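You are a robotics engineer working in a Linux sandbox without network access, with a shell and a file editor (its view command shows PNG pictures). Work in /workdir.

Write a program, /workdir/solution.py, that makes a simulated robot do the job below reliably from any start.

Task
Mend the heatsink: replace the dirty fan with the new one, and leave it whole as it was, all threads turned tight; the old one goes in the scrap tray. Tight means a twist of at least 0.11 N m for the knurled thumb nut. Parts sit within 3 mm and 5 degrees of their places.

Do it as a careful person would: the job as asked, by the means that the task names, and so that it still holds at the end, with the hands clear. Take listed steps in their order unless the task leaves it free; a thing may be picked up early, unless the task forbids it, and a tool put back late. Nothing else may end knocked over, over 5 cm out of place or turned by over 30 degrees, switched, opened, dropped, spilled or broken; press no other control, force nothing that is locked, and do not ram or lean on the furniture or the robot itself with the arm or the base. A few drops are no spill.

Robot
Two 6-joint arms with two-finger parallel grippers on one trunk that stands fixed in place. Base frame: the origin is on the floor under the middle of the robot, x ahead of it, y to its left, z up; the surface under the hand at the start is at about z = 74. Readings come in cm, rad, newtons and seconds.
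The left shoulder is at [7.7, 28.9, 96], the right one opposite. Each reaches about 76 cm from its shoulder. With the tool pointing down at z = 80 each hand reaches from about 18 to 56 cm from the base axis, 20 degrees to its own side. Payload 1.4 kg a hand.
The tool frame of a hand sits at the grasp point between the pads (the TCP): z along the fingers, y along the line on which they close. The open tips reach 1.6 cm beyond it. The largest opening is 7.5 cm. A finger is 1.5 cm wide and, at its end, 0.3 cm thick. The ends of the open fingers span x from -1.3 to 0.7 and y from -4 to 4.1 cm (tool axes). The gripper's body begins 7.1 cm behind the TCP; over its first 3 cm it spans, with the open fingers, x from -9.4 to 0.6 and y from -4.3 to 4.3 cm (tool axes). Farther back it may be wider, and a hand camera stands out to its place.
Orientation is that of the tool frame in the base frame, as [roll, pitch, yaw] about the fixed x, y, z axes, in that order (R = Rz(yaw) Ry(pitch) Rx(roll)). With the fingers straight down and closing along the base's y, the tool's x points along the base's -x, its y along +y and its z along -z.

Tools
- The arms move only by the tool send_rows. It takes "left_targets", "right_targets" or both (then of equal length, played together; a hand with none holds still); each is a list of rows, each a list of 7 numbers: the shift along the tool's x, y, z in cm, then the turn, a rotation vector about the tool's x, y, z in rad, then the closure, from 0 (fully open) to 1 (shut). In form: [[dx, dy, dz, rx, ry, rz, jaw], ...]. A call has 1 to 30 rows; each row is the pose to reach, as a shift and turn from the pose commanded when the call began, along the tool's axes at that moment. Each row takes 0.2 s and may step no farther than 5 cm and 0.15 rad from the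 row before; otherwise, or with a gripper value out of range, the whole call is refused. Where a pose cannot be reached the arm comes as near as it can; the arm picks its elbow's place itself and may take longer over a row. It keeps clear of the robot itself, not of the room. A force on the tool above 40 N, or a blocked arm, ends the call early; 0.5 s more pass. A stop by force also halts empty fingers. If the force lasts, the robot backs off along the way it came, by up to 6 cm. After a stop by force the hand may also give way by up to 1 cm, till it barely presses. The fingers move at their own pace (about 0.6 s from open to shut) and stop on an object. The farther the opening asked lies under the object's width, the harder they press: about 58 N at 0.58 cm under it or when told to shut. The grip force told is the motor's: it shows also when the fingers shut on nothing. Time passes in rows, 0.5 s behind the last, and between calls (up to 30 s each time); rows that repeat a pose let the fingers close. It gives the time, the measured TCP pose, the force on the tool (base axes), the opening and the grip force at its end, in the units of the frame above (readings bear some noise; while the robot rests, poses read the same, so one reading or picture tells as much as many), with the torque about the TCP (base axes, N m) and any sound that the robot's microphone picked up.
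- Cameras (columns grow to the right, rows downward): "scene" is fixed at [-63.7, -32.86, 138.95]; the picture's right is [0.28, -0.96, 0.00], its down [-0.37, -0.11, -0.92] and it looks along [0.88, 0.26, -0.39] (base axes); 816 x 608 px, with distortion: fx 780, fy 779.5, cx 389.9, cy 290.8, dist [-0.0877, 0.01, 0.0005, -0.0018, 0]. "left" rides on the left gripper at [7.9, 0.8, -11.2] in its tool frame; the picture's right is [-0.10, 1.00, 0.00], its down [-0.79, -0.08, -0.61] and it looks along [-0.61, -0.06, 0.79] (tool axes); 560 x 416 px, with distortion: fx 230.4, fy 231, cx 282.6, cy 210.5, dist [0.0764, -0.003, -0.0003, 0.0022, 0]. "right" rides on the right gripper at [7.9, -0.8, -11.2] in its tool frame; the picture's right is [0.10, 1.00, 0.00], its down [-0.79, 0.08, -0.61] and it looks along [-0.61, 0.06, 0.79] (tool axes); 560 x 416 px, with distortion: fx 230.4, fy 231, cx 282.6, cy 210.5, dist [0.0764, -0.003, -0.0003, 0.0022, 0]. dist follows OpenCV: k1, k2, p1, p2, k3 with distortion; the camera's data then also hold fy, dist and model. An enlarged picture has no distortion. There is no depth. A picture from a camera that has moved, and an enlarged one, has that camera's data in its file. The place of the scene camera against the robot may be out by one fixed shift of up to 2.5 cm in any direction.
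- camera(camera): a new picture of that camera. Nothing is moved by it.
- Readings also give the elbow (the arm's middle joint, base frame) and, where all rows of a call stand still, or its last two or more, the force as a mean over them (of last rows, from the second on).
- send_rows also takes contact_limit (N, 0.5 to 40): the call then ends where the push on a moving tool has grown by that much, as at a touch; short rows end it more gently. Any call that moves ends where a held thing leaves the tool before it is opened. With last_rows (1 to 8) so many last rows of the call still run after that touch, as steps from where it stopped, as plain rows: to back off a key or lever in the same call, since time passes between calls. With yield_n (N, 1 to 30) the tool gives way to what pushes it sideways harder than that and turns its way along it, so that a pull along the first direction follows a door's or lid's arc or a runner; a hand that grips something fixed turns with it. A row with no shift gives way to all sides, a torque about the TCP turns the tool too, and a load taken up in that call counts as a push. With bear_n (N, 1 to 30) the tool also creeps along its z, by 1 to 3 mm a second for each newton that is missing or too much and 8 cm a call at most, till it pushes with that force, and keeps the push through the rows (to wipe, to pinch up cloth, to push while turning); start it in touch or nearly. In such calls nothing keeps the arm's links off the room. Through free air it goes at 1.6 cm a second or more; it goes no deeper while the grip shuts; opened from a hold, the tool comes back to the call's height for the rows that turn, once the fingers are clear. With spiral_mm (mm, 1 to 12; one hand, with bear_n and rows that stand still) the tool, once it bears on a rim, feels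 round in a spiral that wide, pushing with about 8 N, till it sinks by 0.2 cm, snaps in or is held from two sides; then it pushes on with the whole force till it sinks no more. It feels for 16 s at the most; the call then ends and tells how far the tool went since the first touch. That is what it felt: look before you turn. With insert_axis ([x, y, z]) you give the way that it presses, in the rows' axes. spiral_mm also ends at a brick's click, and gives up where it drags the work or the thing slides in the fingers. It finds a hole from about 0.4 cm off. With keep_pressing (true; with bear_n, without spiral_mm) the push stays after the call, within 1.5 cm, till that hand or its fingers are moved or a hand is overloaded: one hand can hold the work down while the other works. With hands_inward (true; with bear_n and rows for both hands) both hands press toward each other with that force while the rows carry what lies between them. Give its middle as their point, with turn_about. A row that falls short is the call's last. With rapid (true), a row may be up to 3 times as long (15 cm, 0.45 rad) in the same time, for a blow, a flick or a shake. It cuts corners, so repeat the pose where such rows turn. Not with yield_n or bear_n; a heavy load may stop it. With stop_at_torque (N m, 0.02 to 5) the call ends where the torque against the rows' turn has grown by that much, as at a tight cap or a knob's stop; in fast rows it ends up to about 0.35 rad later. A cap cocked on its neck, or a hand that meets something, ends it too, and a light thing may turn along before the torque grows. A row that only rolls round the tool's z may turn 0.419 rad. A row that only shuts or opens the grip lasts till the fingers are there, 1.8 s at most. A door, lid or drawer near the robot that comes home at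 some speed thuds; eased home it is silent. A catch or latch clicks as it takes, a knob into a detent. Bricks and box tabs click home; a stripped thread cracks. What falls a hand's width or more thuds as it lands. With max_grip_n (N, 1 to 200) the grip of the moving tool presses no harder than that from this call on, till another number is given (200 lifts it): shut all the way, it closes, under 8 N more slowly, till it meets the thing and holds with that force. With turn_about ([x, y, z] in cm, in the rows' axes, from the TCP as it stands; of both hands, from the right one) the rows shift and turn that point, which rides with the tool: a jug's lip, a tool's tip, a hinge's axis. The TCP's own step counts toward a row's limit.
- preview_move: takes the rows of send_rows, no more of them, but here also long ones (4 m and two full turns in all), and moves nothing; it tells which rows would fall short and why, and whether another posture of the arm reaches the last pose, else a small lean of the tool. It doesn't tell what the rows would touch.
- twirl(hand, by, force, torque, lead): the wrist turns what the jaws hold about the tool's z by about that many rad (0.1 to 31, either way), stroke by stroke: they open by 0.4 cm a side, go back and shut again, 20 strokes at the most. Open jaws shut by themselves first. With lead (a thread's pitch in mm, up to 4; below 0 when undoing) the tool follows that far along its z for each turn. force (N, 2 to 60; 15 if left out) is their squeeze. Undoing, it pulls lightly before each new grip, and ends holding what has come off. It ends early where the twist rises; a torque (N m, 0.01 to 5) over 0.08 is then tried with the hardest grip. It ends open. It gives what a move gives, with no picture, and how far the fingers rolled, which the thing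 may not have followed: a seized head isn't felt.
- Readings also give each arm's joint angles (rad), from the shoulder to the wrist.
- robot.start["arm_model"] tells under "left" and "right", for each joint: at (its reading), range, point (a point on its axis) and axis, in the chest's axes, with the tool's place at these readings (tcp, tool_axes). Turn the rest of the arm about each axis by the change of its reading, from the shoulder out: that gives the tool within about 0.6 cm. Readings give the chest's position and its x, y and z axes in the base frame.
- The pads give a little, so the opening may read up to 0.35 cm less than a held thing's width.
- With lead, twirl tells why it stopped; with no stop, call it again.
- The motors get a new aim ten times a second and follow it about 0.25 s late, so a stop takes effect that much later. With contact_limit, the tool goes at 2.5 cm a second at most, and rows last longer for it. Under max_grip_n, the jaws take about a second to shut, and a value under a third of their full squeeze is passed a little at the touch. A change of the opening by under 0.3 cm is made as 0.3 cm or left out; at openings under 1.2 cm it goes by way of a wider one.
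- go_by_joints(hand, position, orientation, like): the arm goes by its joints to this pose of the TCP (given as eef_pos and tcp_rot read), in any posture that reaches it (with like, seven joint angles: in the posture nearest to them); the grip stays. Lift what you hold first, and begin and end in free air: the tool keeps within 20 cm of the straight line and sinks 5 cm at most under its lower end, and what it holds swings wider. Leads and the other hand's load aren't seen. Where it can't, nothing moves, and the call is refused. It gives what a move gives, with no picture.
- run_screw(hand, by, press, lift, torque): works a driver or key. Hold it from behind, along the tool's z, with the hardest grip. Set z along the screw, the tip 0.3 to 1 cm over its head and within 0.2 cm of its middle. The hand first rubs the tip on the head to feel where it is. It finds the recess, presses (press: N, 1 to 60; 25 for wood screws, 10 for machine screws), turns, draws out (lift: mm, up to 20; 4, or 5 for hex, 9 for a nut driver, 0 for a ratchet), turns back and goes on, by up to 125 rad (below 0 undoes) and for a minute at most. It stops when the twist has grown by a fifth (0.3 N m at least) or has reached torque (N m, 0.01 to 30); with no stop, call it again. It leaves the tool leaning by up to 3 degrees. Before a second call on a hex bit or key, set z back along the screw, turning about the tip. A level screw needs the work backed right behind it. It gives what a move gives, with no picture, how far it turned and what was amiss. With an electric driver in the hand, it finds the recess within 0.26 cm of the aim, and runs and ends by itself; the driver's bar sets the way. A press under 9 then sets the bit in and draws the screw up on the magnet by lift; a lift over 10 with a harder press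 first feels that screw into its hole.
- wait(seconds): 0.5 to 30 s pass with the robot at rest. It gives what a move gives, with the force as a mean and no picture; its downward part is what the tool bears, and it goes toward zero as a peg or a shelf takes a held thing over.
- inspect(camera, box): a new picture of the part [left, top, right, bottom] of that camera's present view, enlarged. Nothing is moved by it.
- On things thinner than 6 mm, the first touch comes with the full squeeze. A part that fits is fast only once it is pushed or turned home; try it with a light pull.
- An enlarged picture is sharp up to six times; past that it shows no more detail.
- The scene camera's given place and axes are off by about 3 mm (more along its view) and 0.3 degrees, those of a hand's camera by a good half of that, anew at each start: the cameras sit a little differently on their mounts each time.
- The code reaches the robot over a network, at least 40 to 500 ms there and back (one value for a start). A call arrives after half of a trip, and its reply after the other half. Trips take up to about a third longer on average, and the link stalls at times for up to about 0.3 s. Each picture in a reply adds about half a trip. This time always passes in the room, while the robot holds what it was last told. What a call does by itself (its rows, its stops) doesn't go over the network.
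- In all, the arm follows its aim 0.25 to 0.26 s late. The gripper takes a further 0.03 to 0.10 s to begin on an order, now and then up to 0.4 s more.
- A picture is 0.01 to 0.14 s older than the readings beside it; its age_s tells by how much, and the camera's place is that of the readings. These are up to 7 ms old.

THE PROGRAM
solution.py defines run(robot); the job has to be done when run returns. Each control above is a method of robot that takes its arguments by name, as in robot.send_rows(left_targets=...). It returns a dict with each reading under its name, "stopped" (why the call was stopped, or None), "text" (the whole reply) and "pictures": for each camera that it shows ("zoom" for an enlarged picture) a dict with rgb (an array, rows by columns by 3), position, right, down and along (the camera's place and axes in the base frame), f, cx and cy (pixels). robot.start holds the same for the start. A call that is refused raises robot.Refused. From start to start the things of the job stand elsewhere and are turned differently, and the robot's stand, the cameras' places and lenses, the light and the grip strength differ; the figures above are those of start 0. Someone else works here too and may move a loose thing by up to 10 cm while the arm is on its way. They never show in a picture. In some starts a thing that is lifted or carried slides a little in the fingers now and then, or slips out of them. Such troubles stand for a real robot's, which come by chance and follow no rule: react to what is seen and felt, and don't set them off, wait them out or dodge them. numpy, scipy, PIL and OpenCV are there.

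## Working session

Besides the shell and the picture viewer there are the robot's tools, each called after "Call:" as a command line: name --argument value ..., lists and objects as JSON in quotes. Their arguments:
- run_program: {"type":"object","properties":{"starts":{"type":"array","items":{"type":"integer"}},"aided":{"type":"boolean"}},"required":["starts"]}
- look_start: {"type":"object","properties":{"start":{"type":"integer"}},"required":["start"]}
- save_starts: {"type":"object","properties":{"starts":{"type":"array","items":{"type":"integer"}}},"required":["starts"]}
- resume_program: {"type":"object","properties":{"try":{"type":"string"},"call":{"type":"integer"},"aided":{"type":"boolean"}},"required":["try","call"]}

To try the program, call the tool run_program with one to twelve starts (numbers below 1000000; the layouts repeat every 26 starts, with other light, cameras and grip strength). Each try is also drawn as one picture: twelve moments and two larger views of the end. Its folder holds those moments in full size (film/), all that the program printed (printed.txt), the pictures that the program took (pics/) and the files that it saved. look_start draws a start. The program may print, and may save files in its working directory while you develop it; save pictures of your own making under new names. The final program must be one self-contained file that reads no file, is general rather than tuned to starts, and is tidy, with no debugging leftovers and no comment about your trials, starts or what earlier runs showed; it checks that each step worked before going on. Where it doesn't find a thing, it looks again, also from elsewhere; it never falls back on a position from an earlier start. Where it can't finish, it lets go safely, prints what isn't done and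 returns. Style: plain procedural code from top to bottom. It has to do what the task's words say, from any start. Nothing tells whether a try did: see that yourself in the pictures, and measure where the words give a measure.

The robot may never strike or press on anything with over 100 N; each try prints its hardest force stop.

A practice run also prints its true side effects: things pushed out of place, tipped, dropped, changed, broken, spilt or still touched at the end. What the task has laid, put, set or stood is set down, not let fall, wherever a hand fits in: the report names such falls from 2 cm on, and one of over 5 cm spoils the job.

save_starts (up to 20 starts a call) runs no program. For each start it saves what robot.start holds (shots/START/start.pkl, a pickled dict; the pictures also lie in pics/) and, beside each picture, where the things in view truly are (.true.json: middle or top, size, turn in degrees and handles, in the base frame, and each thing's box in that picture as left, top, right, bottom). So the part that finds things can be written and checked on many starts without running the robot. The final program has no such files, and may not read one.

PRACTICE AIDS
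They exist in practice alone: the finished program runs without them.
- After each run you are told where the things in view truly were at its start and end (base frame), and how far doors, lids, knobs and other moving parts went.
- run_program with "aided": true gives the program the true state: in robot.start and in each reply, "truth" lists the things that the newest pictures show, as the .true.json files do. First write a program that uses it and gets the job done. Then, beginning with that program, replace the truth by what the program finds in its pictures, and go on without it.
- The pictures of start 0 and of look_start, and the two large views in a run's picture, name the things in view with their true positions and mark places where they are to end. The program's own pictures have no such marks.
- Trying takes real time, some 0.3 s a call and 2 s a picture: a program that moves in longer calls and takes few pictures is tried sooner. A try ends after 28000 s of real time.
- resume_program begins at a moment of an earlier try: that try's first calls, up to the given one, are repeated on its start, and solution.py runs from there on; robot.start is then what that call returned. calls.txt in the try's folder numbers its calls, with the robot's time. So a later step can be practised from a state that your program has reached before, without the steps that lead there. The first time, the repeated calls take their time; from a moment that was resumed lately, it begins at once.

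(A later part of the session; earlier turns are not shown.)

Call:
run_program --starts '[382,383,384,385,386,387,388,389,390,391]'

```text
start 382: the program ran to its end; ended at 2038 s after 1050 calls; force stops 0; side effects: none; picture: runs/086_start382/film.png
truly, at the start (base frame, cm): new fan middle [21.6, -22.0, 75.2], turned 116.0 degrees; dust filter middle [41.7, -12.0, 82.6], turned -135.0 degrees; wire guard middle [41.7, -12.0, 83.4], turned -135.0 degrees; knurled thumb nut middle [41.7, -8.5, 84.1], turned -135.0 degrees; knurled thumb nut middle [41.7, -15.6, 84.1], turned -135.0 degrees; dirty fan middle [41.7, -12.0, 81.0], turned -135.0 degrees; cool scrap top [53.4, 2.5, 74.4], turned -135.0 degrees; ribbed parts rest middle [37.1, -30.1, 74.6], turned -135.0 degrees; copper heatsink middle [41.7, -12.0, 78.9], turned -135.0 degrees; brown parts box lid flap middle [24.0, -34.6, 74.1], turned to 0.0 degrees (shut 90.0, open 0.0); brown parts box lid middle [17.5, -41.2, 74.1], turned to 0.0 degrees (shut 90.0, open 0.0); scrap tray middle [53.4, 2.5, 75.7], turned -135.0 degrees; brown parts box right lid wing middle [25.3, -48.5, 74.1], turned to 0.0 degrees (shut 90.0, open 0.0); leaflet middle [66.5, -17.1, 87.3], turned -131.0 degrees; brown parts box back wall middle [10.6, -48.0, 74.1], turned to -0.0 degrees (shut 90.0, open 0.0)
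truly, at the end (base frame, cm): new fan middle [41.7, -12.1, 81.0], turned -135.0 degrees; dust filter middle [41.7, -12.0, 82.6], turned -135.0 degrees; wire guard middle [41.7, -12.0, 83.4], turned -135.0 degrees; knurled thumb nut middle [41.7, -8.5, 84.1], turned 168.0 degrees; knurled thumb nut middle [41.7, -15.6, 84.1], turned 81.0 degrees; dirty fan middle [53.2, 2.5, 75.6], turned -135.0 degrees; cool scrap top [53.4, 2.5, 74.4], turned -135.0 degrees; brown parts box lid flap middle [24.0, -34.6, 74.1], turned to 0.0 degrees (shut 90.0, open 0.0); ribbed parts rest middle [37.1, -30.1, 74.6], turned -135.0 degrees; brown parts box lid middle [17.5, -41.2, 74.1], turned to 0.0 degrees (shut 90.0, open 0.0); brown parts box right lid wing middle [25.3, -48.5, 74.1], turned to 0.0 degrees (shut 90.0, open 0.0); door middle [40.4, 68.7, 99.9], turned to 0.0 degrees (shut 0.0, open 100.0); brown parts box back wall middle [10.6, -48.0, 74.1], turned to -0.0 degrees (shut 90.0, open 0.0); brown parts box right back ear middle [18.9, -56.4, 74.1], turned to 0.0 degrees (shut 90.0, open 0.0); door lever middle [60.9, 48.3, 102.1], turned to -0.0 degrees (shut 0.0, open 40.0); copper heatsink middle [41.7, -12.0, 78.9], turned -135.0 degrees
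truly, parts that move: brown parts box lid flap turns from 90 (shut) to 0 (open) degrees: 0 at the start, 0 to 0 on the way, 0 at the end; brown parts box lid turns from 90 (shut) to 0 (open) degrees: 0 at the start, 0 to 0 on the way, 0 at the end; brown parts box right lid wing turns from 90 (shut) to 0 (open) degrees: 0 at the start, 0 to 0 on the way, 0 at the end; brown parts box back wall turns from 90 (shut) to 0 (open) degrees: -0 at the start, -0 to -0 on the way, -0 at the end; brown parts box left lid wing turns from 90 (shut) to 0 (open) degrees: 0 at the start, 0 to 0 on the way, 0 at the end; brown parts box right back ear turns from 90 (shut) to 0 (open) degrees: 0 at the start, 0 to 0 on the way, 0 at the end; door turns from 0 (shut) to 100 (open) degrees: 0 at the start, 0 to 0 on the way, 0 at the end; door lever turns from 0 (shut) to 40 (open) degrees: -0 at the start, -0 to -0 on the way, -0 at the end
Trying again: the fingers did not close well on the filter

start 383: the program ran to its end; ended at 1987 s after 1191 calls; force stops 0; side effects: none; picture: runs/086_start383/film.png
truly, at the start (base frame, cm): new fan middle [27.3, -12.2, 75.2], turned 137.0 degrees; dust filter middle [45.3, -1.4, 82.6], turned -135.0 degrees; wire guard middle [45.3, -1.4, 83.4], turned -135.0 degrees; knurled thumb nut middle [45.3, 2.1, 84.1], turned -135.0 degrees; knurled thumb nut middle [45.3, -4.9, 84.1], turned -135.0 degrees; dirty fan middle [45.3, -1.4, 81.0], turned -135.0 degrees; cool scrap top [56.9, 13.1, 74.4], turned -135.0 degrees; brown parts box lid flap middle [27.6, -24.0, 74.1], turned to 0.0 degrees (shut 90.0, open 0.0); ribbed parts rest middle [40.7, -19.4, 74.6], turned -135.0 degrees; copper heatsink middle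 [45.3, -1.4, 78.9], turned -135.0 degrees; brown parts box lid middle [21.0, -30.6, 74.1], turned to 0.0 degrees (shut 90.0, open 0.0); scrap tray middle [56.9, 13.1, 75.7], turned -135.0 degrees; brown parts box right lid wing middle [28.8, -37.9, 74.1], turned to 0.0 degrees (shut 90.0, open 0.0); brown parts box back wall middle [14.2, -37.4, 74.1], turned to -0.0 degrees (shut 90.0, open 0.0); brown parts box right back ear middle [22.4, -45.7, 74.1], turned to 0.0 degrees (shut 90.0, open 0.0); leaflet middle [62.4, -32.9, 87.3], turned -140.0 degrees
truly, at the end (base frame, cm): new fan middle [45.2, -1.4, 81.0], turned -135.0 degrees; dust filter middle [45.2, -1.5, 82.6], turned -135.0 degrees; wire guard middle [45.2, -1.4, 83.4], turned -135.0 degrees; knurled thumb nut middle [45.2, 2.2, 84.1], turned -174.0 degrees; knurled thumb nut middle [45.3, -4.9, 84.1], turned -80.0 degrees; dirty fan middle [56.9, 13.1, 75.6], turned -135.0 degrees; cool scrap top [56.9, 13.1, 74.4], turned -135.0 degrees; brown parts box right lid wing middle [28.8, -37.9, 74.1], turned to 0.0 degrees (shut 90.0, open 0.0); brown parts box lid middle [21.0, -30.6, 74.1], turned to 0.0 degrees (shut 90.0, open 0.0); brown parts box right back ear middle [22.4, -45.7, 74.1], turned to 0.0 degrees (shut 90.0, open 0.0); brown parts box back wall middle [14.2, -37.4, 74.1], turned to -0.0 degrees (shut 90.0, open 0.0); brown parts box lid flap middle [27.6, -24.0, 74.1], turned to 0.0 degrees (shut 90.0, open 0.0); brown parts box right side middle [15.2, -53.0, 74.1], turned to 0.0 degrees (shut 90.0, open 0.0); brown parts box left lid wing middle [13.7, -22.8, 74.1], turned to 0.0 degrees (shut 90.0, open 0.0); brown parts box middle [7.0, -44.7, 74.1], turned -45.0 degrees; leaflet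 middle [30.7, -68.1, 87.3], turned -135.0 degrees
truly, parts that move: brown parts box lid flap turns from 90 (shut) to 0 (open) degrees: 0 at the start, 0 to 0 on the way, 0 at the end; brown parts box lid turns from 90 (shut) to 0 (open) degrees: 0 at the start, 0 to 0 on the way, 0 at the end; brown parts box right lid wing turns from 90 (shut) to 0 (open) degrees: 0 at the start, 0 to 0 on the way, 0 at the end; brown parts box back wall turns from 90 (shut) to 0 (open) degrees: -0 at the start, -0 to -0 on the way, -0 at the end; brown parts box right back ear turns from 90 (shut) to 0 (open) degrees: 0 at the start, 0 to 0 on the way, 0 at the end; brown parts box right side turns from 90 (shut) to 0 (open) degrees: 0 at the start, 0 to 0 on the way, 0 at the end; brown parts box left lid wing turns from 90 (shut) to 0 (open) degrees: 0 at the start, 0 to 0 on the way, 0 at the end; door lever turns from 0 (shut) to 40 (open) degrees: -0 at the start, -0 to -0 on the way, -0 at the end

start 384: the program ran to its end; ended at 2028 s after 1004 calls; force stops 0; side effects: none; picture: runs/086_start384/film.png
truly, at the start (base frame, cm): new fan middle [27.8, -17.3, 75.2], turned -138.0 degrees; dust filter middle [45.3, -8.5, 82.6], turned -135.0 degrees; wire guard middle [45.3, -8.5, 83.4], turned -135.0 degrees; knurled thumb nut middle [45.3, -4.9, 84.1], turned -135.0 degrees; knurled thumb nut middle [45.3, -12.0, 84.1], turned -135.0 degrees; dirty fan middle [45.3, -8.5, 81.0], turned -135.0 degrees; cool scrap top [56.9, 6.0, 74.4], turned -135.0 degrees; brown parts box lid flap middle [27.6, -31.1, 74.1], turned to 0.0 degrees (shut 90.0, open 0.0); copper heatsink middle [45.3, -8.5, 78.9], turned -135.0 degrees; ribbed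 parts rest middle [40.7, -26.5, 74.6], turned -135.0 degrees; brown parts box left lid wing middle [13.7, -29.9, 74.1], turned to 0.0 degrees (shut 90.0, open 0.0); brown parts box lid middle [21.0, -37.6, 74.1], turned to 0.0 degrees (shut 90.0, open 0.0); scrap tray middle [56.9, 6.0, 75.7], turned -135.0 degrees; brown parts box right lid wing middle [28.8, -44.9, 74.1], turned to 0.0 degrees (shut 90.0, open 0.0); brown parts box back wall middle [14.2, -44.5, 74.1], turned to -0.0 degrees (shut 90.0, open 0.0); leaflet middle [66.3, -35.6, 87.3], turned -138.0 degrees
truly, at the end (base frame, cm): new fan middle [45.3, -8.5, 81.0], turned -135.0 degrees; dust filter middle [45.2, -8.5, 82.6], turned -135.0 degrees; wire guard middle [45.2, -8.5, 83.4], turned -135.0 degrees; knurled thumb nut middle [45.3, -4.9, 84.1], turned 147.0 degrees; knurled thumb nut middle [45.2, -12.0, 84.1], turned -159.0 degrees; dirty fan middle [57.0, 6.0, 75.6], turned -135.0 degrees; cool scrap top [56.9, 6.0, 74.4], turned -135.0 degrees; brown parts box lid flap middle [27.6, -31.1, 74.1], turned to 0.0 degrees (shut 90.0, open 0.0); brown parts box lid middle [21.0, -37.6, 74.1], turned to 0.0 degrees (shut 90.0, open 0.0); brown parts box right lid wing middle [28.8, -44.9, 74.1], turned to 0.0 degrees (shut 90.0, open 0.0); brown parts box left lid wing middle [13.7, -29.9, 74.1], turned to 0.0 degrees (shut 90.0, open 0.0); brown parts box back wall middle [14.2, -44.5, 74.1], turned to -0.0 degrees (shut 90.0, open 0.0); ribbed parts rest middle [40.7, -26.5, 74.6], turned -135.0 degrees; brown parts box right back ear middle [22.4, -52.8, 74.1], turned to 0.0 degrees (shut 90.0, open 0.0); brown parts box middle [7.0, -51.7, 74.1], turned -45.0 degrees; brown parts box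 right side middle [15.2, -60.0, 74.1], turned to 0.0 degrees (shut 90.0, open 0.0)
truly, parts that move: brown parts box lid flap turns from 90 (shut) to 0 (open) degrees: 0 at the start, 0 to 0 on the way, 0 at the end; brown parts box left lid wing turns from 90 (shut) to 0 (open) degrees: 0 at the start, 0 to 0 on the way, 0 at the end; brown parts box lid turns from 90 (shut) to 0 (open) degrees: 0 at the start, 0 to 0 on the way, 0 at the end; brown parts box right lid wing turns from 90 (shut) to 0 (open) degrees: 0 at the start, 0 to 0 on the way, 0 at the end; brown parts box back wall turns from 90 (shut) to 0 (open) degrees: -0 at the start, -0 to -0 on the way, -0 at the end; brown parts box right back ear turns from 90 (shut) to 0 (open) degrees: 0 at the start, 0 to 0 on the way, 0 at the end; brown parts box right side turns from 90 (shut) to 0 (open) degrees: 0 at the start, 0 to 0 on the way, 0 at the end; door turns from 0 (shut) to 100 (open) degrees: 0 at the start, 0 to 0 on the way, 0 at the end
Trying again: the fingers did not close well on the guard
Trying again: the rest is not where it was

start 385: the program ran to its end; ended at 2629 s after 1712 calls; force stops 0; side effects: none; picture: runs/086_start385/film.png
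truly, at the start (base frame, cm): new fan middle [23.2, -7.6, 75.2], turned 139.0 degrees; dust filter middle [38.2, -1.4, 82.6], turned -135.0 degrees; wire guard middle [38.2, -1.4, 83.4], turned -135.0 degrees; knurled thumb nut middle [38.2, 2.1, 84.1], turned -135.0 degrees; knurled thumb nut middle [38.2, -4.9, 84.1], turned -135.0 degrees; dirty fan middle [38.2, -1.4, 81.0], turned -135.0 degrees; cool scrap top [49.8, 13.1, 74.4], turned -135.0 degrees; ribbed parts rest middle [33.6, -19.4, 74.6], turned -135.0 degrees; copper heatsink middle [38.2, -1.4, 78.9], turned -135.0 degrees; brown parts box lid flap middle [20.5, -24.0, 74.1], turned to 0.0 degrees (shut 90.0, open 0.0); scrap tray middle [49.8, 13.1, 75.7], turned -135.0 degrees; brown parts box lid middle [14.0, -30.6, 74.1], turned to 0.0 degrees (shut 90.0, open 0.0); leaflet middle [61.2, -21.0, 87.3], turned -135.0 degrees; brown parts box right lid wing middle [21.7, -37.9, 74.1], turned to 0.0 degrees (shut 90.0, open 0.0)
truly, at the end (base frame, cm): new fan middle [38.2, -1.3, 81.0], turned -135.0 degrees; dust filter middle [38.2, -1.3, 82.6], turned -135.0 degrees; wire guard middle [38.2, -1.3, 83.4], turned -135.0 degrees; knurled thumb nut middle [38.2, 2.2, 84.1], turned -162.0 degrees; knurled thumb nut middle [38.2, -4.9, 84.1], turned -119.0 degrees; dirty fan middle [49.3, 13.5, 75.6], turned -135.0 degrees; cool scrap top [49.8, 13.1, 74.4], turned -135.0 degrees; brown parts box right lid wing middle [21.7, -37.9, 74.1], turned to 0.0 degrees (shut 90.0, open 0.0); brown parts box lid flap middle [20.5, -24.0, 74.1], turned to 0.0 degrees (shut 90.0, open 0.0); brown parts box lid middle [14.0, -30.6, 74.1], turned to 0.0 degrees (shut 90.0, open 0.0); ribbed parts rest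 middle [33.6, -19.4, 74.6], turned -135.0 degrees; leaflet middle [23.6, -68.1, 87.3], turned -135.0 degrees; leaflet middle [61.2, -21.0, 87.3], turned -135.0 degrees; scrap tray middle [49.8, 13.1, 75.7], turned -135.0 degrees; door middle [36.9, 79.3, 99.9], turned to 0.0 degrees (shut 0.0, open 100.0); copper heatsink middle [38.2, -1.4, 78.9], turned -135.0 degrees
truly, parts that move: brown parts box lid flap turns from 90 (shut) to 0 (open) degrees: 0 at the start, 0 to 0 on the way, 0 at the end; brown parts box lid turns from 90 (shut) to 0 (open) degrees: 0 at the start, 0 to 0 on the way, 0 at the end; brown parts box right lid wing turns from 90 (shut) to 0 (open) degrees: 0 at the start, 0 to 0 on the way, 0 at the end; brown parts box right back ear turns from 90 (shut) to 0 (open) degrees: 0 at the start, 0 to 0 on the way, 0 at the end; door turns from 0 (shut) to 100 (open) degrees: 0 at the start, 0 to 0 on the way, 0 at the end; door lever turns from 0 (shut) to 40 (open) degrees: -0 at the start, -0 to -0 on the way, -0 at the end; brown parts box back wall turns from 90 (shut) to 0 (open) degrees: -0 at the start, -0 to -0 on the way, -0 at the end; brown parts box left lid wing turns from 90 (shut) to 0 (open) degrees: 0 at the start, 0 to 0 on the way, 0 at the end

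start 386: the program ran to its end; ended at 1428 s after 594 calls; force stops 0; side effects: cool fan is still touched; picture: runs/086_start386/film.png
truly, at the start (base frame, cm): new fan middle [25.2, -4.7, 75.2], turned 52.0 degrees; dust filter middle [45.3, 5.7, 82.6], turned -135.0 degrees; wire guard middle [45.3, 5.7, 83.4], turned -135.0 degrees; knurled thumb nut middle [45.3, 9.2, 84.1], turned -135.0 degrees; knurled thumb nut middle [45.3, 2.1, 84.1], turned -135.0 degrees; dirty fan middle [45.3, 5.7, 81.0], turned -135.0 degrees; cool scrap top [56.9, 20.2, 74.4], turned -135.0 degrees; brown parts box lid flap middle [27.6, -17.0, 74.1], turned to 0.0 degrees (shut 90.0, open 0.0); ribbed parts rest middle [40.7, -12.4, 74.6], turned -135.0 degrees; brown parts box left lid wing middle [13.7, -15.8, 74.1], turned to 0.0 degrees (shut 90.0, open 0.0); copper heatsink middle [45.3, 5.7, 78.9], turned -135.0 degrees; brown parts box lid middle [21.0, -23.5, 74.1], turned to 0.0 degrees (shut 90.0, open 0.0); scrap tray middle [56.9, 20.2, 75.7], turned -135.0 degrees; brown parts box right lid wing middle [28.8, -30.8, 74.1], turned to 0.0 degrees (shut 90.0, open 0.0); brown parts box back wall middle [14.2, -30.4, 74.1], turned to -0.0 degrees (shut 90.0, open 0.0); brown parts box right back ear middle [22.4, -38.7, 74.1], turned to 0.0 degrees (shut 90.0, open 0.0)
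truly, at the end (base frame, cm): new fan middle [40.1, -2.9, 106.7], turned 116.0 degrees; dust filter middle [43.5, -15.3, 75.5], turned -135.0 degrees; wire guard middle [37.9, -9.3, 75.4], turned -135.0 degrees; knurled thumb nut middle [33.2, -0.3, 75.0], turned 147.0 degrees; knurled thumb nut middle [30.7, 5.9, 75.0], turned 148.0 degrees; dirty fan middle [56.9, 20.2, 75.6], turned 135.0 degrees; cool scrap top [56.9, 20.2, 74.4], turned -135.0 degrees; brown parts box right lid wing middle [28.8, -30.8, 74.1], turned to 0.0 degrees (shut 90.0, open 0.0); brown parts box lid middle [21.0, -23.5, 74.1], turned to 0.0 degrees (shut 90.0, open 0.0); brown parts box lid flap middle [27.6, -17.0, 74.1], turned to 0.0 degrees (shut 90.0, open 0.0); brown parts box right back ear middle [22.4, -38.7, 74.1], turned to 0.0 degrees (shut 90.0, open 0.0); brown parts box back wall middle [14.2, -30.4, 74.1], turned to -0.0 degrees (shut 90.0, open 0.0); ribbed parts rest middle [40.7, -12.4, 74.6], turned -135.0 degrees; brown parts box left lid wing middle [13.7, -15.8, 74.1], turned to 0.0 degrees (shut 90.0, open 0.0); copper heatsink middle [45.3, 5.7, 78.9], turned -135.0 degrees; brown parts box right side middle [15.2, -45.9, 74.1], turned to 0.0 degrees (shut 90.0, open 0.0)
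truly, parts that move: brown parts box lid flap turns from 90 (shut) to 0 (open) degrees: 0 at the start, 0 to 0 on the way, 0 at the end; brown parts box left lid wing turns from 90 (shut) to 0 (open) degrees: 0 at the start, 0 to 0 on the way, 0 at the end; brown parts box lid turns from 90 (shut) to 0 (open) degrees: 0 at the start, 0 to 0 on the way, 0 at the end; brown parts box right lid wing turns from 90 (shut) to 0 (open) degrees: 0 at the start, 0 to 0 on the way, 0 at the end; brown parts box back wall turns from 90 (shut) to 0 (open) degrees: -0 at the start, -0 to -0 on the way, -0 at the end; brown parts box right back ear turns from 90 (shut) to 0 (open) degrees: 0 at the start, 0 to 0 on the way, 0 at the end; brown parts box right side turns from 90 (shut) to 0 (open) degrees: 0 at the start, 0 to 0 on the way, 0 at the end; brown parts box right front ear turns from 90 (shut) to 0 (open) degrees: -0 at the start, -0 to -0 on the way, -0 at the end
Trying again: stopped in row 19 (left hand): the held thing left the tool; the commanded pose is now the measured one
Trying again: left hand out of reach, approached as far as the arm can
Trying again: no arm can take the new fan there
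Trying again: no arm can take the new fan there
Trying again: no arm can take the new fan there
Trying again: the new fan does not go onto the studs
Trying again: no arm can take the new fan there
Trying again: the new fan sticks on the studs
Trying again: the new fan sticks on the studs
Trying again: no arm can take the new fan there
Giving up: the new fan sticks on the studs. Not done: mount the new fan, mount the filter, mount the guard, tighten the first nut, tighten the second nut.
Trying again: right hand out of reach, approached as far as the arm can
Trying again: right hand out of reach, approached as far as the arm can
Trying again: right hand out of reach, approached as far as the arm can
Trying again: right hand out of reach, approached as far as the arm can
Trying again: right hand out of reach, approached as far as the arm can
Trying again: right hand out of reach, approached as far as the arm can
Trying again: right hand out of reach, approached as far as the arm can
Trying again: right hand out of reach, approached as far as the arm can
Trying again: right hand out of reach, approached as far as the arm can
The left hand could not withdraw: right hand out of reach, approached as far as the arm can.
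Trying again: right hand out of reach, approached as far as the arm can

start 387: the program ran to its end; ended at 1940 s after 1014 calls; force stops 0; side effects: none; picture: runs/086_start387/film.png
truly, at the start (base frame, cm): new fan middle [29.1, -18.4, 75.2], turned -141.0 degrees; dust filter middle [45.3, -15.5, 82.6], turned -135.0 degrees; wire guard middle [45.3, -15.5, 83.4], turned -135.0 degrees; knurled thumb nut middle [45.3, -12.0, 84.1], turned -135.0 degrees; knurled thumb nut middle [45.3, -19.1, 84.1], turned -135.0 degrees; dirty fan middle [45.3, -15.5, 81.0], turned -135.0 degrees; cool scrap top [56.9, -1.0, 74.4], turned -135.0 degrees; copper heatsink middle [45.3, -15.5, 78.9], turned -135.0 degrees; ribbed parts rest middle [40.7, -33.6, 74.6], turned -135.0 degrees; brown parts box lid flap middle [27.6, -38.2, 74.1], turned to 0.0 degrees (shut 90.0, open 0.0); brown parts box left lid wing middle [13.7, -37.0, 74.1], turned to 0.0 degrees (shut 90.0, open 0.0); brown parts box lid middle [21.1, -44.7, 74.1], turned to 0.0 degrees (shut 90.0, open 0.0); brown parts box right lid wing middle [28.8, -52.0, 74.1], turned to 0.0 degrees (shut 90.0, open 0.0); scrap tray middle [56.9, -1.0, 75.7], turned -135.0 degrees; brown parts box back wall middle [14.2, -51.6, 74.1], turned to -0.0 degrees (shut 90.0, open 0.0); leaflet middle [61.9, -47.7, 87.3], turned -124.0 degrees
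truly, at the end (base frame, cm): new fan middle [45.3, -15.6, 81.0], turned -135.0 degrees; dust filter middle [45.3, -15.6, 82.6], turned -135.0 degrees; wire guard middle [45.3, -15.6, 83.4], turned -135.0 degrees; knurled thumb nut middle [45.3, -12.0, 84.1], turned -143.0 degrees; knurled thumb nut middle [45.3, -19.1, 84.1], turned -152.0 degrees; dirty fan middle [57.0, -1.2, 75.6], turned -135.0 degrees; cool scrap top [56.9, -1.0, 74.4], turned -135.0 degrees; brown parts box lid flap middle [27.6, -38.2, 74.1], turned to 0.0 degrees (shut 90.0, open 0.0); brown parts box lid middle [21.1, -44.7, 74.1], turned to 0.0 degrees (shut 90.0, open 0.0); ribbed parts rest middle [40.7, -33.6, 74.6], turned -135.0 degrees; brown parts box left lid wing middle [13.7, -37.0, 74.1], turned to 0.0 degrees (shut 90.0, open 0.0); brown parts box right lid wing middle [28.8, -52.0, 74.1], turned to 0.0 degrees (shut 90.0, open 0.0); door middle [44.0, 65.2, 99.9], turned to 0.0 degrees (shut 0.0, open 100.0); brown parts box back wall middle [14.2, -51.6, 74.1], turned to -0.0 degrees (shut 90.0, open 0.0); brown parts box right back ear middle [22.4, -59.9, 74.1], turned to 0.0 degrees (shut 90.0, open 0.0); copper heatsink middle [45.3, -15.6, 78.9], turned -135.0 degrees
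truly, parts that move: brown parts box lid flap turns from 90 (shut) to 0 (open) degrees: 0 at the start, 0 to 0 on the way, 0 at the end; brown parts box left lid wing turns from 90 (shut) to 0 (open) degrees: 0 at the start, 0 to 0 on the way, 0 at the end; brown parts box lid turns from 90 (shut) to 0 (open) degrees: 0 at the start, 0 to 0 on the way, 0 at the end; brown parts box right lid wing turns from 90 (shut) to 0 (open) degrees: 0 at the start, 0 to 0 on the way, 0 at the end; brown parts box back wall turns from 90 (shut) to 0 (open) degrees: -0 at the start, -0 to -0 on the way, -0 at the end; brown parts box right back ear turns from 90 (shut) to 0 (open) degrees: 0 at the start, 0 to 0 on the way, 0 at the end; door turns from 0 (shut) to 100 (open) degrees: 0 at the start, 0 to 0 on the way, 0 at the end; door lever turns from 0 (shut) to 40 (open) degrees: -0 at the start, -0 to -0 on the way, -0 at the end

start 388: the program ran to its end; ended at 1915 s after 1085 calls; force stops 0; side effects: none; picture: runs/086_start388/film.png
truly, at the start (base frame, cm): new fan middle [25.3, -19.1, 75.2], turned -67.0 degrees; dust filter middle [41.7, -12.0, 82.6], turned -135.0 degrees; wire guard middle [41.7, -12.0, 83.4], turned -135.0 degrees; knurled thumb nut middle [41.7, -8.5, 84.1], turned -135.0 degrees; knurled thumb nut middle [41.7, -15.5, 84.1], turned -135.0 degrees; dirty fan middle [41.7, -12.0, 81.0], turned -135.0 degrees; cool scrap top [53.4, 2.5, 74.4], turned -135.0 degrees; ribbed parts rest middle [37.1, -30.0, 74.6], turned -135.0 degrees; brown parts box lid flap middle [24.1, -34.6, 74.1], turned to 0.0 degrees (shut 90.0, open 0.0); copper heatsink middle [41.7, -12.0, 78.9], turned -135.0 degrees; brown parts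 box lid middle [17.5, -41.2, 74.1], turned to 0.0 degrees (shut 90.0, open 0.0); brown parts box right lid wing middle [25.3, -48.5, 74.1], turned to 0.0 degrees (shut 90.0, open 0.0); scrap tray middle [53.4, 2.5, 75.7], turned -135.0 degrees; brown parts box back wall middle [10.7, -48.0, 74.1], turned to -0.0 degrees (shut 90.0, open 0.0); brown parts box right back ear middle [18.9, -56.3, 74.1], turned to 0.0 degrees (shut 90.0, open 0.0); leaflet middle [68.2, -34.9, 87.3], turned -129.0 degrees
truly, at the end (base frame, cm): new fan middle [41.7, -12.0, 81.0], turned -135.0 degrees; dust filter middle [41.7, -12.0, 82.6], turned -135.0 degrees; wire guard middle [41.7, -12.0, 83.4], turned -135.0 degrees; knurled thumb nut middle [41.7, -8.5, 84.1], turned 152.0 degrees; knurled thumb nut middle [41.7, -15.5, 84.1], turned -149.0 degrees; dirty fan middle [53.4, 2.5, 75.6], turned -135.0 degrees; cool scrap top [53.4, 2.5, 74.4], turned -135.0 degrees; brown parts box lid flap middle [24.1, -34.6, 74.1], turned to 0.0 degrees (shut 90.0, open 0.0); brown parts box lid middle [17.5, -41.2, 74.1], turned to 0.0 degrees (shut 90.0, open 0.0); ribbed parts rest middle [37.1, -30.0, 74.6], turned -135.0 degrees; brown parts box right lid wing middle [25.3, -48.5, 74.1], turned to 0.0 degrees (shut 90.0, open 0.0); brown parts box back wall middle [10.7, -48.0, 74.1], turned to -0.0 degrees (shut 90.0, open 0.0); brown parts box right back ear middle [18.9, -56.3, 74.1], turned to 0.0 degrees (shut 90.0, open 0.0); door middle [40.4, 68.7, 99.9], turned to 0.0 degrees (shut 0.0, open 100.0); copper heatsink middle [41.7, -12.0, 78.9], turned -135.0 degrees; brown parts box middle [3.4, -55.3, 74.1], turned -45.0 degrees
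truly, parts that move: brown parts box lid flap turns from 90 (shut) to 0 (open) degrees: 0 at the start, 0 to 0 on the way, 0 at the end; brown parts box lid turns from 90 (shut) to 0 (open) degrees: 0 at the start, 0 to 0 on the way, 0 at the end; brown parts box right lid wing turns from 90 (shut) to 0 (open) degrees: 0 at the start, 0 to 0 on the way, 0 at the end; brown parts box back wall turns from 90 (shut) to 0 (open) degrees: -0 at the start, -0 to -0 on the way, -0 at the end; brown parts box right back ear turns from 90 (shut) to 0 (open) degrees: 0 at the start, 0 to 0 on the way, 0 at the end; brown parts box left lid wing turns from 90 (shut) to 0 (open) degrees: 0 at the start, 0 to 0 on the way, 0 at the end; door turns from 0 (shut) to 100 (open) degrees: 0 at the start, 0 to 0 on the way, 0 at the end; door lever turns from 0 (shut) to 40 (open) degrees: -0 at the start, -0 to -0 on the way, -0 at the end

start 389: the program ran to its end; ended at 2072 s after 1045 calls; force stops 0; side effects: none; picture: runs/086_start389/film.png
truly, at the start (base frame, cm): new fan middle [20.6, -14.1, 75.2], turned 1.0 degrees; dust filter middle [41.7, -4.9, 82.6], turned -135.0 degrees; wire guard middle [41.7, -4.9, 83.4], turned -135.0 degrees; knurled thumb nut middle [41.7, -1.4, 84.1], turned -135.0 degrees; knurled thumb nut middle [41.7, -8.5, 84.1], turned -135.0 degrees; dirty fan middle [41.7, -4.9, 81.0], turned -135.0 degrees; cool scrap top [53.4, 9.6, 74.4], turned -135.0 degrees; copper heatsink middle [41.7, -4.9, 78.9], turned -135.0 degrees; ribbed parts rest middle [37.1, -23.0, 74.6], turned -135.0 degrees; brown parts box lid flap middle [24.0, -27.6, 74.1], turned to 0.0 degrees (shut 90.0, open 0.0); scrap tray middle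 [53.4, 9.6, 75.7], turned -135.0 degrees; brown parts box lid middle [17.5, -34.1, 74.1], turned to 0.0 degrees (shut 90.0, open 0.0); brown parts box left lid wing middle [10.2, -26.4, 74.1], turned to 0.0 degrees (shut 90.0, open 0.0); brown parts box right lid wing middle [25.3, -41.4, 74.1], turned to 0.0 degrees (shut 90.0, open 0.0); brown parts box right back ear middle [18.9, -49.3, 74.1], turned to 0.0 degrees (shut 90.0, open 0.0); leaflet middle [67.2, -29.1, 87.3], turned -136.0 degrees
truly, at the end (base frame, cm): new fan middle [41.8, -4.9, 81.0], turned -135.0 degrees; dust filter middle [41.7, -4.9, 82.6], turned -135.0 degrees; wire guard middle [41.7, -4.9, 83.4], turned -135.0 degrees; knurled thumb nut middle [41.7, -1.4, 84.1], turned -91.0 degrees; knurled thumb nut middle [41.7, -8.5, 84.1], turned -177.0 degrees; dirty fan middle [54.0, 9.8, 75.6], turned -45.0 degrees; cool scrap top [53.4, 9.6, 74.4], turned -135.0 degrees; brown parts box right lid wing middle [25.3, -41.4, 74.1], turned to 0.0 degrees (shut 90.0, open 0.0); brown parts box lid middle [17.5, -34.1, 74.1], turned to 0.0 degrees (shut 90.0, open 0.0); brown parts box lid flap middle [24.0, -27.6, 74.1], turned to 0.0 degrees (shut 90.0, open 0.0); brown parts box right back ear middle [18.9, -49.3, 74.1], turned to 0.0 degrees (shut 90.0, open 0.0); brown parts box back wall middle [10.7, -41.0, 74.1], turned to -0.0 degrees (shut 90.0, open 0.0); ribbed parts rest middle [37.1, -23.0, 74.6], turned -135.0 degrees; brown parts box left lid wing middle [10.2, -26.4, 74.1], turned to 0.0 degrees (shut 90.0, open 0.0); brown parts box right side middle [11.7, -56.5, 74.1], turned to 0.0 degrees (shut 90.0, open 0.0); brown parts box middle [3.4, -48.2, 74.1], turned -45.0 degrees
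truly, parts that move: brown parts box lid flap turns from 90 (shut) to 0 (open) degrees: 0 at the start, 0 to 0 on the way, 0 at the end; brown parts box lid turns from 90 (shut) to 0 (open) degrees: 0 at the start, 0 to 0 on the way, 0 at the end; brown parts box left lid wing turns from 90 (shut) to 0 (open) degrees: 0 at the start, 0 to 0 on the way, 0 at the end; brown parts box right lid wing turns from 90 (shut) to 0 (open) degrees: 0 at the start, 0 to 0 on the way, 0 at the end; brown parts box right back ear turns from 90 (shut) to 0 (open) degrees: 0 at the start, 0 to 0 on the way, 0 at the end; brown parts box back wall turns from 90 (shut) to 0 (open) degrees: -0 at the start, -0 to -0 on the way, -0 at the end; door turns from 0 (shut) to 100 (open) degrees: 0 at the start, 0 to 0 on the way, 0 at the end; door lever turns from 0 (shut) to 40 (open) degrees: -0 at the start, -0 to -0 on the way, -0 at the end
Trying again: the fingers did not close well on the filter
Trying again: the tray is not where it was

start 390: the program ran to its end; ended at 2356 s after 1342 calls; force stops 0; side effects: none; picture: runs/086_start390/film.png
truly, at the start (base frame, cm): new fan middle [20.5, -9.7, 75.2], turned -87.0 degrees; dust filter middle [38.2, -1.4, 82.6], turned -135.0 degrees; wire guard middle [38.2, -1.4, 83.4], turned -135.0 degrees; knurled thumb nut middle [38.2, 2.1, 84.1], turned -135.0 degrees; knurled thumb nut middle [38.2, -4.9, 84.1], turned -135.0 degrees; dirty fan middle [38.2, -1.4, 81.0], turned -135.0 degrees; cool scrap top [49.9, 13.1, 74.4], turned -135.0 degrees; copper heatsink middle [38.2, -1.4, 78.9], turned -135.0 degrees; ribbed parts rest middle [33.6, -19.4, 74.6], turned -135.0 degrees; brown parts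 box lid flap middle [20.5, -24.0, 74.1], turned to 0.0 degrees (shut 90.0, open 0.0); brown parts box lid middle [14.0, -30.6, 74.1], turned to 0.0 degrees (shut 90.0, open 0.0); scrap tray middle [49.9, 13.1, 75.7], turned -135.0 degrees; brown parts box right lid wing middle [21.7, -37.9, 74.1], turned to 0.0 degrees (shut 90.0, open 0.0); leaflet middle [58.7, -33.9, 87.3], turned -141.0 degrees
truly, at the end (base frame, cm): new fan middle [38.2, -1.4, 81.0], turned -135.0 degrees; dust filter middle [38.2, -1.5, 82.6], turned -135.0 degrees; wire guard middle [38.2, -1.5, 83.4], turned -135.0 degrees; knurled thumb nut middle [38.2, 2.1, 84.1], turned -166.0 degrees; knurled thumb nut middle [38.2, -5.0, 84.1], turned -126.0 degrees; dirty fan middle [49.9, 13.0, 75.6], turned -135.0 degrees; cool scrap top [49.9, 13.1, 74.4], turned -135.0 degrees; brown parts box right lid wing middle [21.7, -37.9, 74.1], turned to 0.0 degrees (shut 90.0, open 0.0); brown parts box lid flap middle [20.5, -24.0, 74.1], turned to 0.0 degrees (shut 90.0, open 0.0); brown parts box right back ear middle [15.3, -45.7, 74.1], turned to 0.0 degrees (shut 90.0, open 0.0); brown parts box lid middle [14.0, -30.6, 74.1], turned to 0.0 degrees (shut 90.0, open 0.0); ribbed parts rest middle [33.6, -19.4, 74.6], turned -135.0 degrees; leaflet middle [58.7, -33.9, 87.3], turned -141.0 degrees; leaflet middle [23.6, -68.1, 87.3], turned -135.0 degrees; door lever middle [57.3, 58.9, 102.1], turned to -0.0 degrees (shut 0.0, open 40.0); brown parts box right side middle [8.2, -53.0, 74.1], turned to 0.0 degrees (shut 90.0, open 0.0)
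truly, parts that move: brown parts box lid flap turns from 90 (shut) to 0 (open) degrees: 0 at the start, 0 to 0 on the way, 0 at the end; brown parts box lid turns from 90 (shut) to 0 (open) degrees: 0 at the start, 0 to 0 on the way, 0 at the end; brown parts box right lid wing turns from 90 (shut) to 0 (open) degrees: 0 at the start, 0 to 0 on the way, 0 at the end; brown parts box right front ear turns from 90 (shut) to 0 (open) degrees: -0 at the start, -0 to -0 on the way, -0 at the end; brown parts box right back ear turns from 90 (shut) to 0 (open) degrees: 0 at the start, 0 to 0 on the way, 0 at the end; door lever turns from 0 (shut) to 40 (open) degrees: -0 at the start, -0 to -0 on the way, -0 at the end; door turns from 0 (shut) to 100 (open) degrees: 0 at the start, 0 to 0 on the way, 0 at the end; brown parts box back wall turns from 90 (shut) to 0 (open) degrees: -0 at the start, -0 to -0 on the way, -0 at the end

start 391: the program ran to its end; ended at 2591 s after 1823 calls; force stops 0; side effects: none; picture: runs/086_start391/film.png
truly, at the start (base frame, cm): new fan middle [29.9, 1.9, 75.2], turned 8.0 degrees; dust filter middle [48.8, 9.2, 82.6], turned -135.0 degrees; wire guard middle [48.8, 9.2, 83.4], turned -135.0 degrees; knurled thumb nut middle [48.8, 12.7, 84.1], turned -135.0 degrees; knurled thumb nut middle [48.8, 5.7, 84.1], turned -135.0 degrees; dirty fan middle [48.8, 9.2, 81.0], turned -135.0 degrees; cool scrap top [60.5, 23.7, 74.4], turned -135.0 degrees; brown parts box lid flap middle [31.1, -13.4, 74.1], turned to 0.0 degrees (shut 90.0, open 0.0); brown parts box left lid wing middle [17.3, -12.2, 74.1], turned to 0.0 degrees (shut 90.0, open 0.0); brown parts box lid middle [24.6, -20.0, 74.1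], turned to 0.0 degrees (shut 90.0, open 0.0); ribbed parts rest middle [44.2, -8.8, 74.6], turned -135.0 degrees; copper heatsink middle [48.8, 9.2, 78.9], turned -135.0 degrees; brown parts box right lid wing middle [32.3, -27.3, 74.1], turned to 0.0 degrees (shut 90.0, open 0.0); brown parts box back wall middle [17.7, -26.8, 74.1], turned to -0.0 degrees (shut 90.0, open 0.0); scrap tray middle [60.5, 23.7, 75.7], turned -135.0 degrees; brown parts box right back ear middle [26.0, -35.1, 74.1], turned to 0.0 degrees (shut 90.0, open 0.0)
truly, at the end (base frame, cm): new fan middle [48.8, 9.2, 81.0], turned -135.0 degrees; dust filter middle [48.8, 9.3, 82.6], turned -135.0 degrees; wire guard middle [48.7, 9.3, 83.4], turned -135.0 degrees; knurled thumb nut middle [48.8, 12.8, 84.1], turned -145.0 degrees; knurled thumb nut middle [48.8, 5.7, 84.1], turned -113.0 degrees; dirty fan middle [60.4, 23.6, 75.6], turned -135.0 degrees; cool scrap top [60.5, 23.7, 74.4], turned -135.0 degrees; brown parts box right back ear middle [26.0, -35.1, 74.1], turned to 0.0 degrees (shut 90.0, open 0.0); leaflet middle [34.2, -57.5, 87.3], turned -135.0 degrees; brown parts box right side middle [18.8, -42.3, 74.1], turned to 0.0 degrees (shut 90.0, open 0.0); brown parts box right lid wing middle [32.3, -27.3, 74.1], turned to 0.0 degrees (shut 90.0, open 0.0); brown parts box back wall middle [17.7, -26.8, 74.1], turned to -0.0 degrees (shut 90.0, open 0.0); brown parts box lid middle [24.6, -20.0, 74.1], turned to 0.0 degrees (shut 90.0, open 0.0); brown parts box middle [10.5, -34.1, 74.1], turned -45.0 degrees; brown parts box right front ear middle [11.5, -49.6, 74.1], turned to -0.0 degrees (shut 90.0, open 0.0); brown parts box lid flap middle [31.1, -13.4, 74.1],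 turned to 0.0 degrees (shut 90.0, open 0.0)
truly, parts that move: brown parts box lid flap turns from 90 (shut) to 0 (open) degrees: 0 at the start, 0 to 0 on the way, 0 at the end; brown parts box left lid wing turns from 90 (shut) to 0 (open) degrees: 0 at the start, 0 to 0 on the way, 0 at the end; brown parts box lid turns from 90 (shut) to 0 (open) degrees: 0 at the start, 0 to 0 on the way, 0 at the end; brown parts box right lid wing turns from 90 (shut) to 0 (open) degrees: 0 at the start, 0 to 0 on the way, 0 at the end; brown parts box back wall turns from 90 (shut) to 0 (open) degrees: -0 at the start, -0 to -0 on the way, -0 at the end; brown parts box right back ear turns from 90 (shut) to 0 (open) degrees: 0 at the start, 0 to 0 on the way, 0 at the end; brown parts box right side turns from 90 (shut) to 0 (open) degrees: 0 at the start, 0 to 0 on the way, 0 at the end; brown parts box right front ear turns from 90 (shut) to 0 (open) degrees: -0 at the start, -0 to -0 on the way, -0 at the end
Trying again: the fingers did not close well on the guard
Trying again: the fingers did not close well on the guard
```

View /workdir/runs/086_start386/film.png

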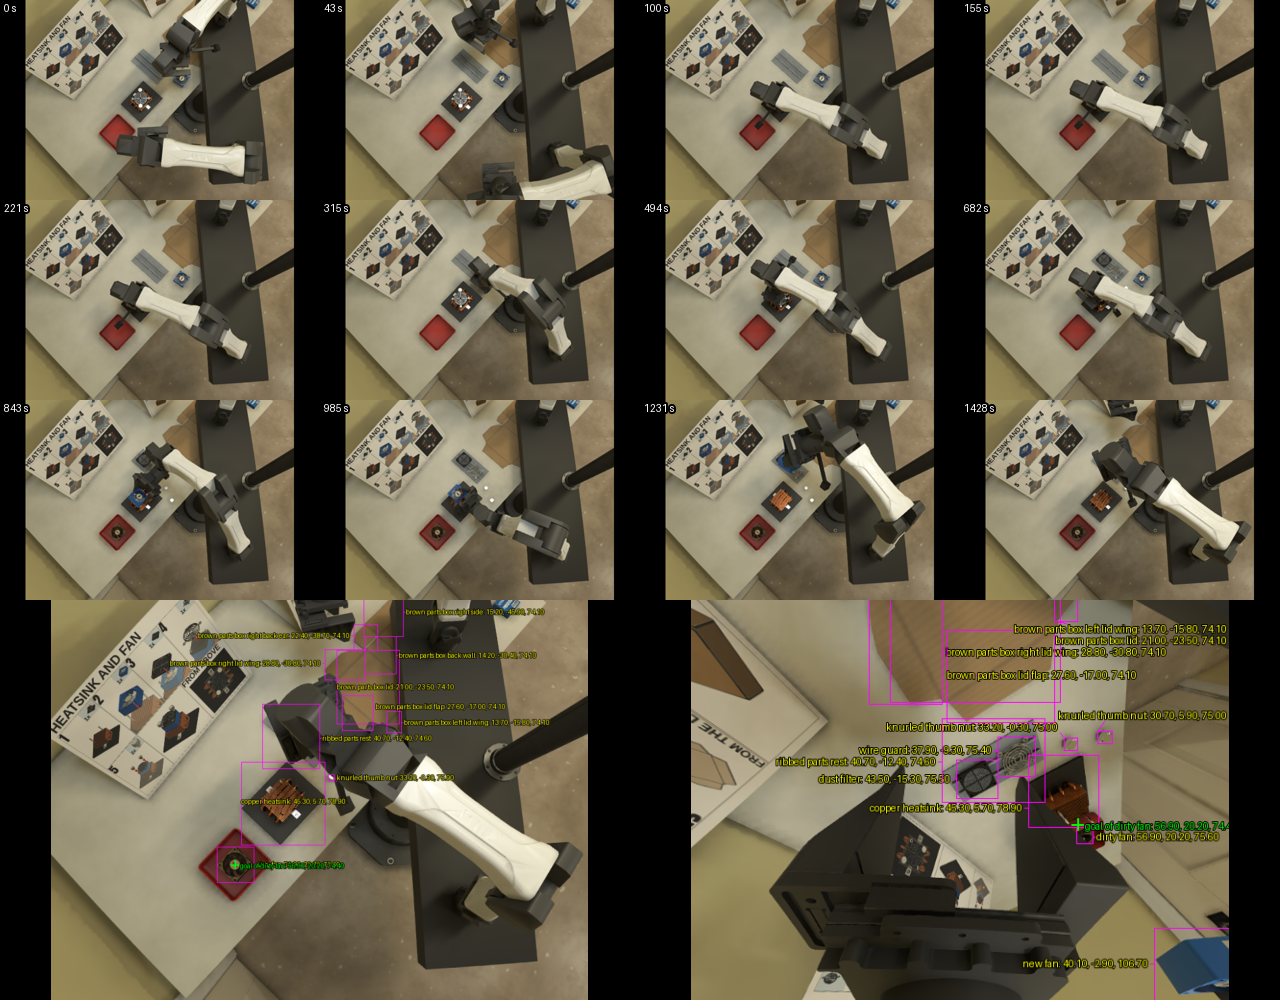

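```bash
cd /workdir; ls runs/086_start386 runs/086_start386/film; ls runs/086_start386/pics | wc -l; wc -l runs/086_start386/calls.txt; sed -n 330,345p runs/086_start386/calls.txt | cut -c1-250
```

```text
runs/086_start386:
calls.txt
film
film.png
pics
printed.txt
solution.py

runs/086_start386/film:
00_0s.png
01_43s.png
02_100s.png
03_155s.png
04_221s.png
05_315s.png
06_494s.png
07_682s.png
08_843s.png
09_985s.png
10_1231s.png
11_1428s.png
302
594 runs/086_start386/calls.txt
330 744.3 s send_rows
331 745.6 s send_rows
332 747.7 s send_rows
333 749.4 s wait
334 749.7 s inspect
335 752.1 s send_rows
336 759.0 s send_rows
337 761.2 s send_rows
338 761.6 s inspect
339 771.7 s send_rows
340 772.0 s inspect
341 774.8 s send_rows
342 775.1 s inspect
343 776.8 s send_rows
344 778.1 s send_rows
345 779.3 s send_rows
```

```bash
cd /workdir; sed -n 340,594p runs/086_start386/calls.txt | awk '{printf "%s:%s:%s ", $1,int($2),substr($4,1,4)}' | fold -w 200; echo; ls runs/086_start386/pics | grep png | tail -75 | tr '\n' ' '; cat t42.py
```

```text
340:772:insp 341:774:send 342:775:insp 343:776:send 344:778:send 345:779:send 346:780:send 347:782:send 348:785:send 349:786:send 350:793:send 351:793:insp 352:794:insp 353:797:send 354:797:insp 355:7
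99:send 356:800:send 357:802:send 358:803:send 359:805:send 360:805:insp 361:806:insp 362:810:send 363:810:insp 364:811:insp 365:815:send 366:815:insp 367:817:send 368:818:send 369:820:send 370:821:se
nd 371:823:send 372:823:insp 373:824:insp 374:826:send 375:828:wait 376:829:send 377:831:send 378:835:wait 379:839:wait 380:843:wait 381:844:send 382:845:go_b 383:849:send 384:849:insp 385:850:insp 38
6:853:send 387:853:insp 388:854:send 389:856:send 390:857:send 391:858:send 392:861:send 393:861:insp 394:862:insp 395:865:send 396:866:insp 397:866:insp 398:870:send 399:870:insp 400:872:send 401:873
:send 402:874:send 403:876:send 404:878:send 405:878:insp 406:879:insp 407:882:send 408:883:insp 409:884:insp 410:886:send 411:886:insp 412:888:send 413:890:send 414:891:insp 415:891:insp 416:895:send
 417:896:insp 418:896:insp 419:899:send 420:899:insp 421:900:send 422:902:send 423:903:send 424:904:send 425:907:send 426:907:insp 427:908:insp 428:910:send 429:910:insp 430:911:insp 431:917:send 432:
917:insp 433:919:send 434:920:send 435:922:send 436:922:insp 437:923:insp 438:927:send 439:929:wait 440:931:send 441:935:wait 442:937:send 443:937:insp 444:938:insp 445:941:send 446:942:insp 447:943:s
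end 448:945:send 449:946:send 450:948:send 451:949:insp 452:949:insp 453:955:send 454:955:insp 455:956:insp 456:959:wait 457:961:send 458:963:send 459:965:send 460:965:insp 461:966:insp 462:969:send 4
63:970:insp 464:971:send 465:972:send 466:974:send 467:975:send 468:977:send 469:978:insp 470:978:insp 471:984:send 472:985:insp 473:985:insp 474:988:wait 475:990:send 476:994:wait 477:996:send 478:99
8:send 479:999:go_b 480:1000:send 481:1001:insp 482:1001:insp 483:1005:send 484:1005:insp 485:1007:send 486:1008:send 487:1009:send 488:1011:send 489:1013:send 490:1013:insp 491:1014:insp 492:1017:sen
d 493:1017:insp 494:1018:insp 495:1022:send 496:1022:insp 497:1023:send 498:1025:send 499:1026:send 500:1027:send 501:1030:send 502:1030:insp 503:1031:insp 504:1037:send 505:1037:insp 506:1038:insp 50
7:1041:wait 508:1043:send 509:1054:send 510:1057:send 511:1063:send 512:1065:send 513:1072:send 514:1074:send 515:1079:send 516:1083:send 517:1085:send 518:1086:send 519:1087:send 520:1088:send 521:10
94:send 522:1096:send 523:1097:wait 524:1115:send 525:1116:send 526:1117:send 527:1124:send 528:1126:send 529:1133:send 530:1134:send 531:1141:send 532:1143:send 533:1145:wait 534:1147:send 535:1149:w
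ait 536:1150:send 537:1168:send 538:1169:send 539:1175:send 540:1177:send 541:1184:send 542:1186:send 543:1192:send 544:1193:wait 545:1195:send 546:1212:send 547:1213:send 548:1220:send 549:1221:send 
550:1228:send 551:1230:send 552:1236:send 553:1237:wait 554:1238:send 555:1255:send 556:1256:send 557:1263:send 558:1265:send 559:1272:send 560:1274:send 561:1279:send 562:1280:wait 563:1282:send 564:
1299:send 565:1300:send 566:1307:send 567:1309:send 568:1316:send 569:1318:send 570:1324:send 571:1325:wait 572:1327:send 573:1328:wait 574:1345:send 575:1346:send 576:1353:send 577:1355:send 578:1362
:send 579:1364:send 580:1369:send 581:1371:wait 582:1374:send 583:1391:send 584:1392:send 585:1399:send 586:1401:send 587:1408:send 588:1410:send 589:1416:send 590:1418:wait 591:1419:send 592:1420:wai
t 593:1422:wait 594:1428:send 
342_zoom.png 355_zoom.png 356_zoom.png 358_zoom.png 359_zoom.png 361_zoom.png 362_zoom.png 372_zoom.png 375_zoom.png 376_zoom.png 381_zoom.png 386_zoom.png 388_zoom.png 390_zoom.png 399_zoom.png 400_zoom.png 402_zoom.png 409_zoom.png 410_zoom.png 412_zoom.png 413_zoom.png 415_zoom.png 421_zoom.png 422_zoom.png 434_zoom.png 435_zoom.png 437_zoom.png 443_zoom.png 444_zoom.png 446_zoom.png 447_zoom.png 449_zoom.png 455_zoom.png 456_zoom.png 458_zoom.png 459_zoom.png 461_zoom.png 465_zoom.png 466_zoom.png 468_zoom.png 469_zoom.png 471_zoom.png 477_zoom.png 478_zoom.png 480_zoom.png 481_zoom.png 483_zoom.png 487_zoom.png 488_zoom.png 495_zoom.png 496_zoom.png 498_zoom.png 503_zoom.png 504_zoom.png 506_zoom.png 507_zoom.png 512_zoom.png 513_zoom.png 515_zoom.png 521_zoom.png 522_zoom.png 525_zoom.png 526_zoom.png 534_zoom.png 535_zoom.png 537_zoom.png 543_zoom.png 544_zoom.png 546_zoom.png 547_zoom.png 549_zoom.png 555_zoom.png 556_zoom.png 559_zoom.png 560_zoom.png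 from t41 import *
run=sys.argv[1]
ims=[]
for n in map(int,sys.argv[2:]):
    p=picture(run,n); im=p['rgb'][:,:,::-1]; im=(255*(im/255.)**.7).astype(np.uint8)
    ims.append(label(np.ascontiguousarray(cv2.resize(im,(420,310))),'%d %s'%(n,np.round(p['position']).astype(int))))
mont(ims,'m1.png',4)
```

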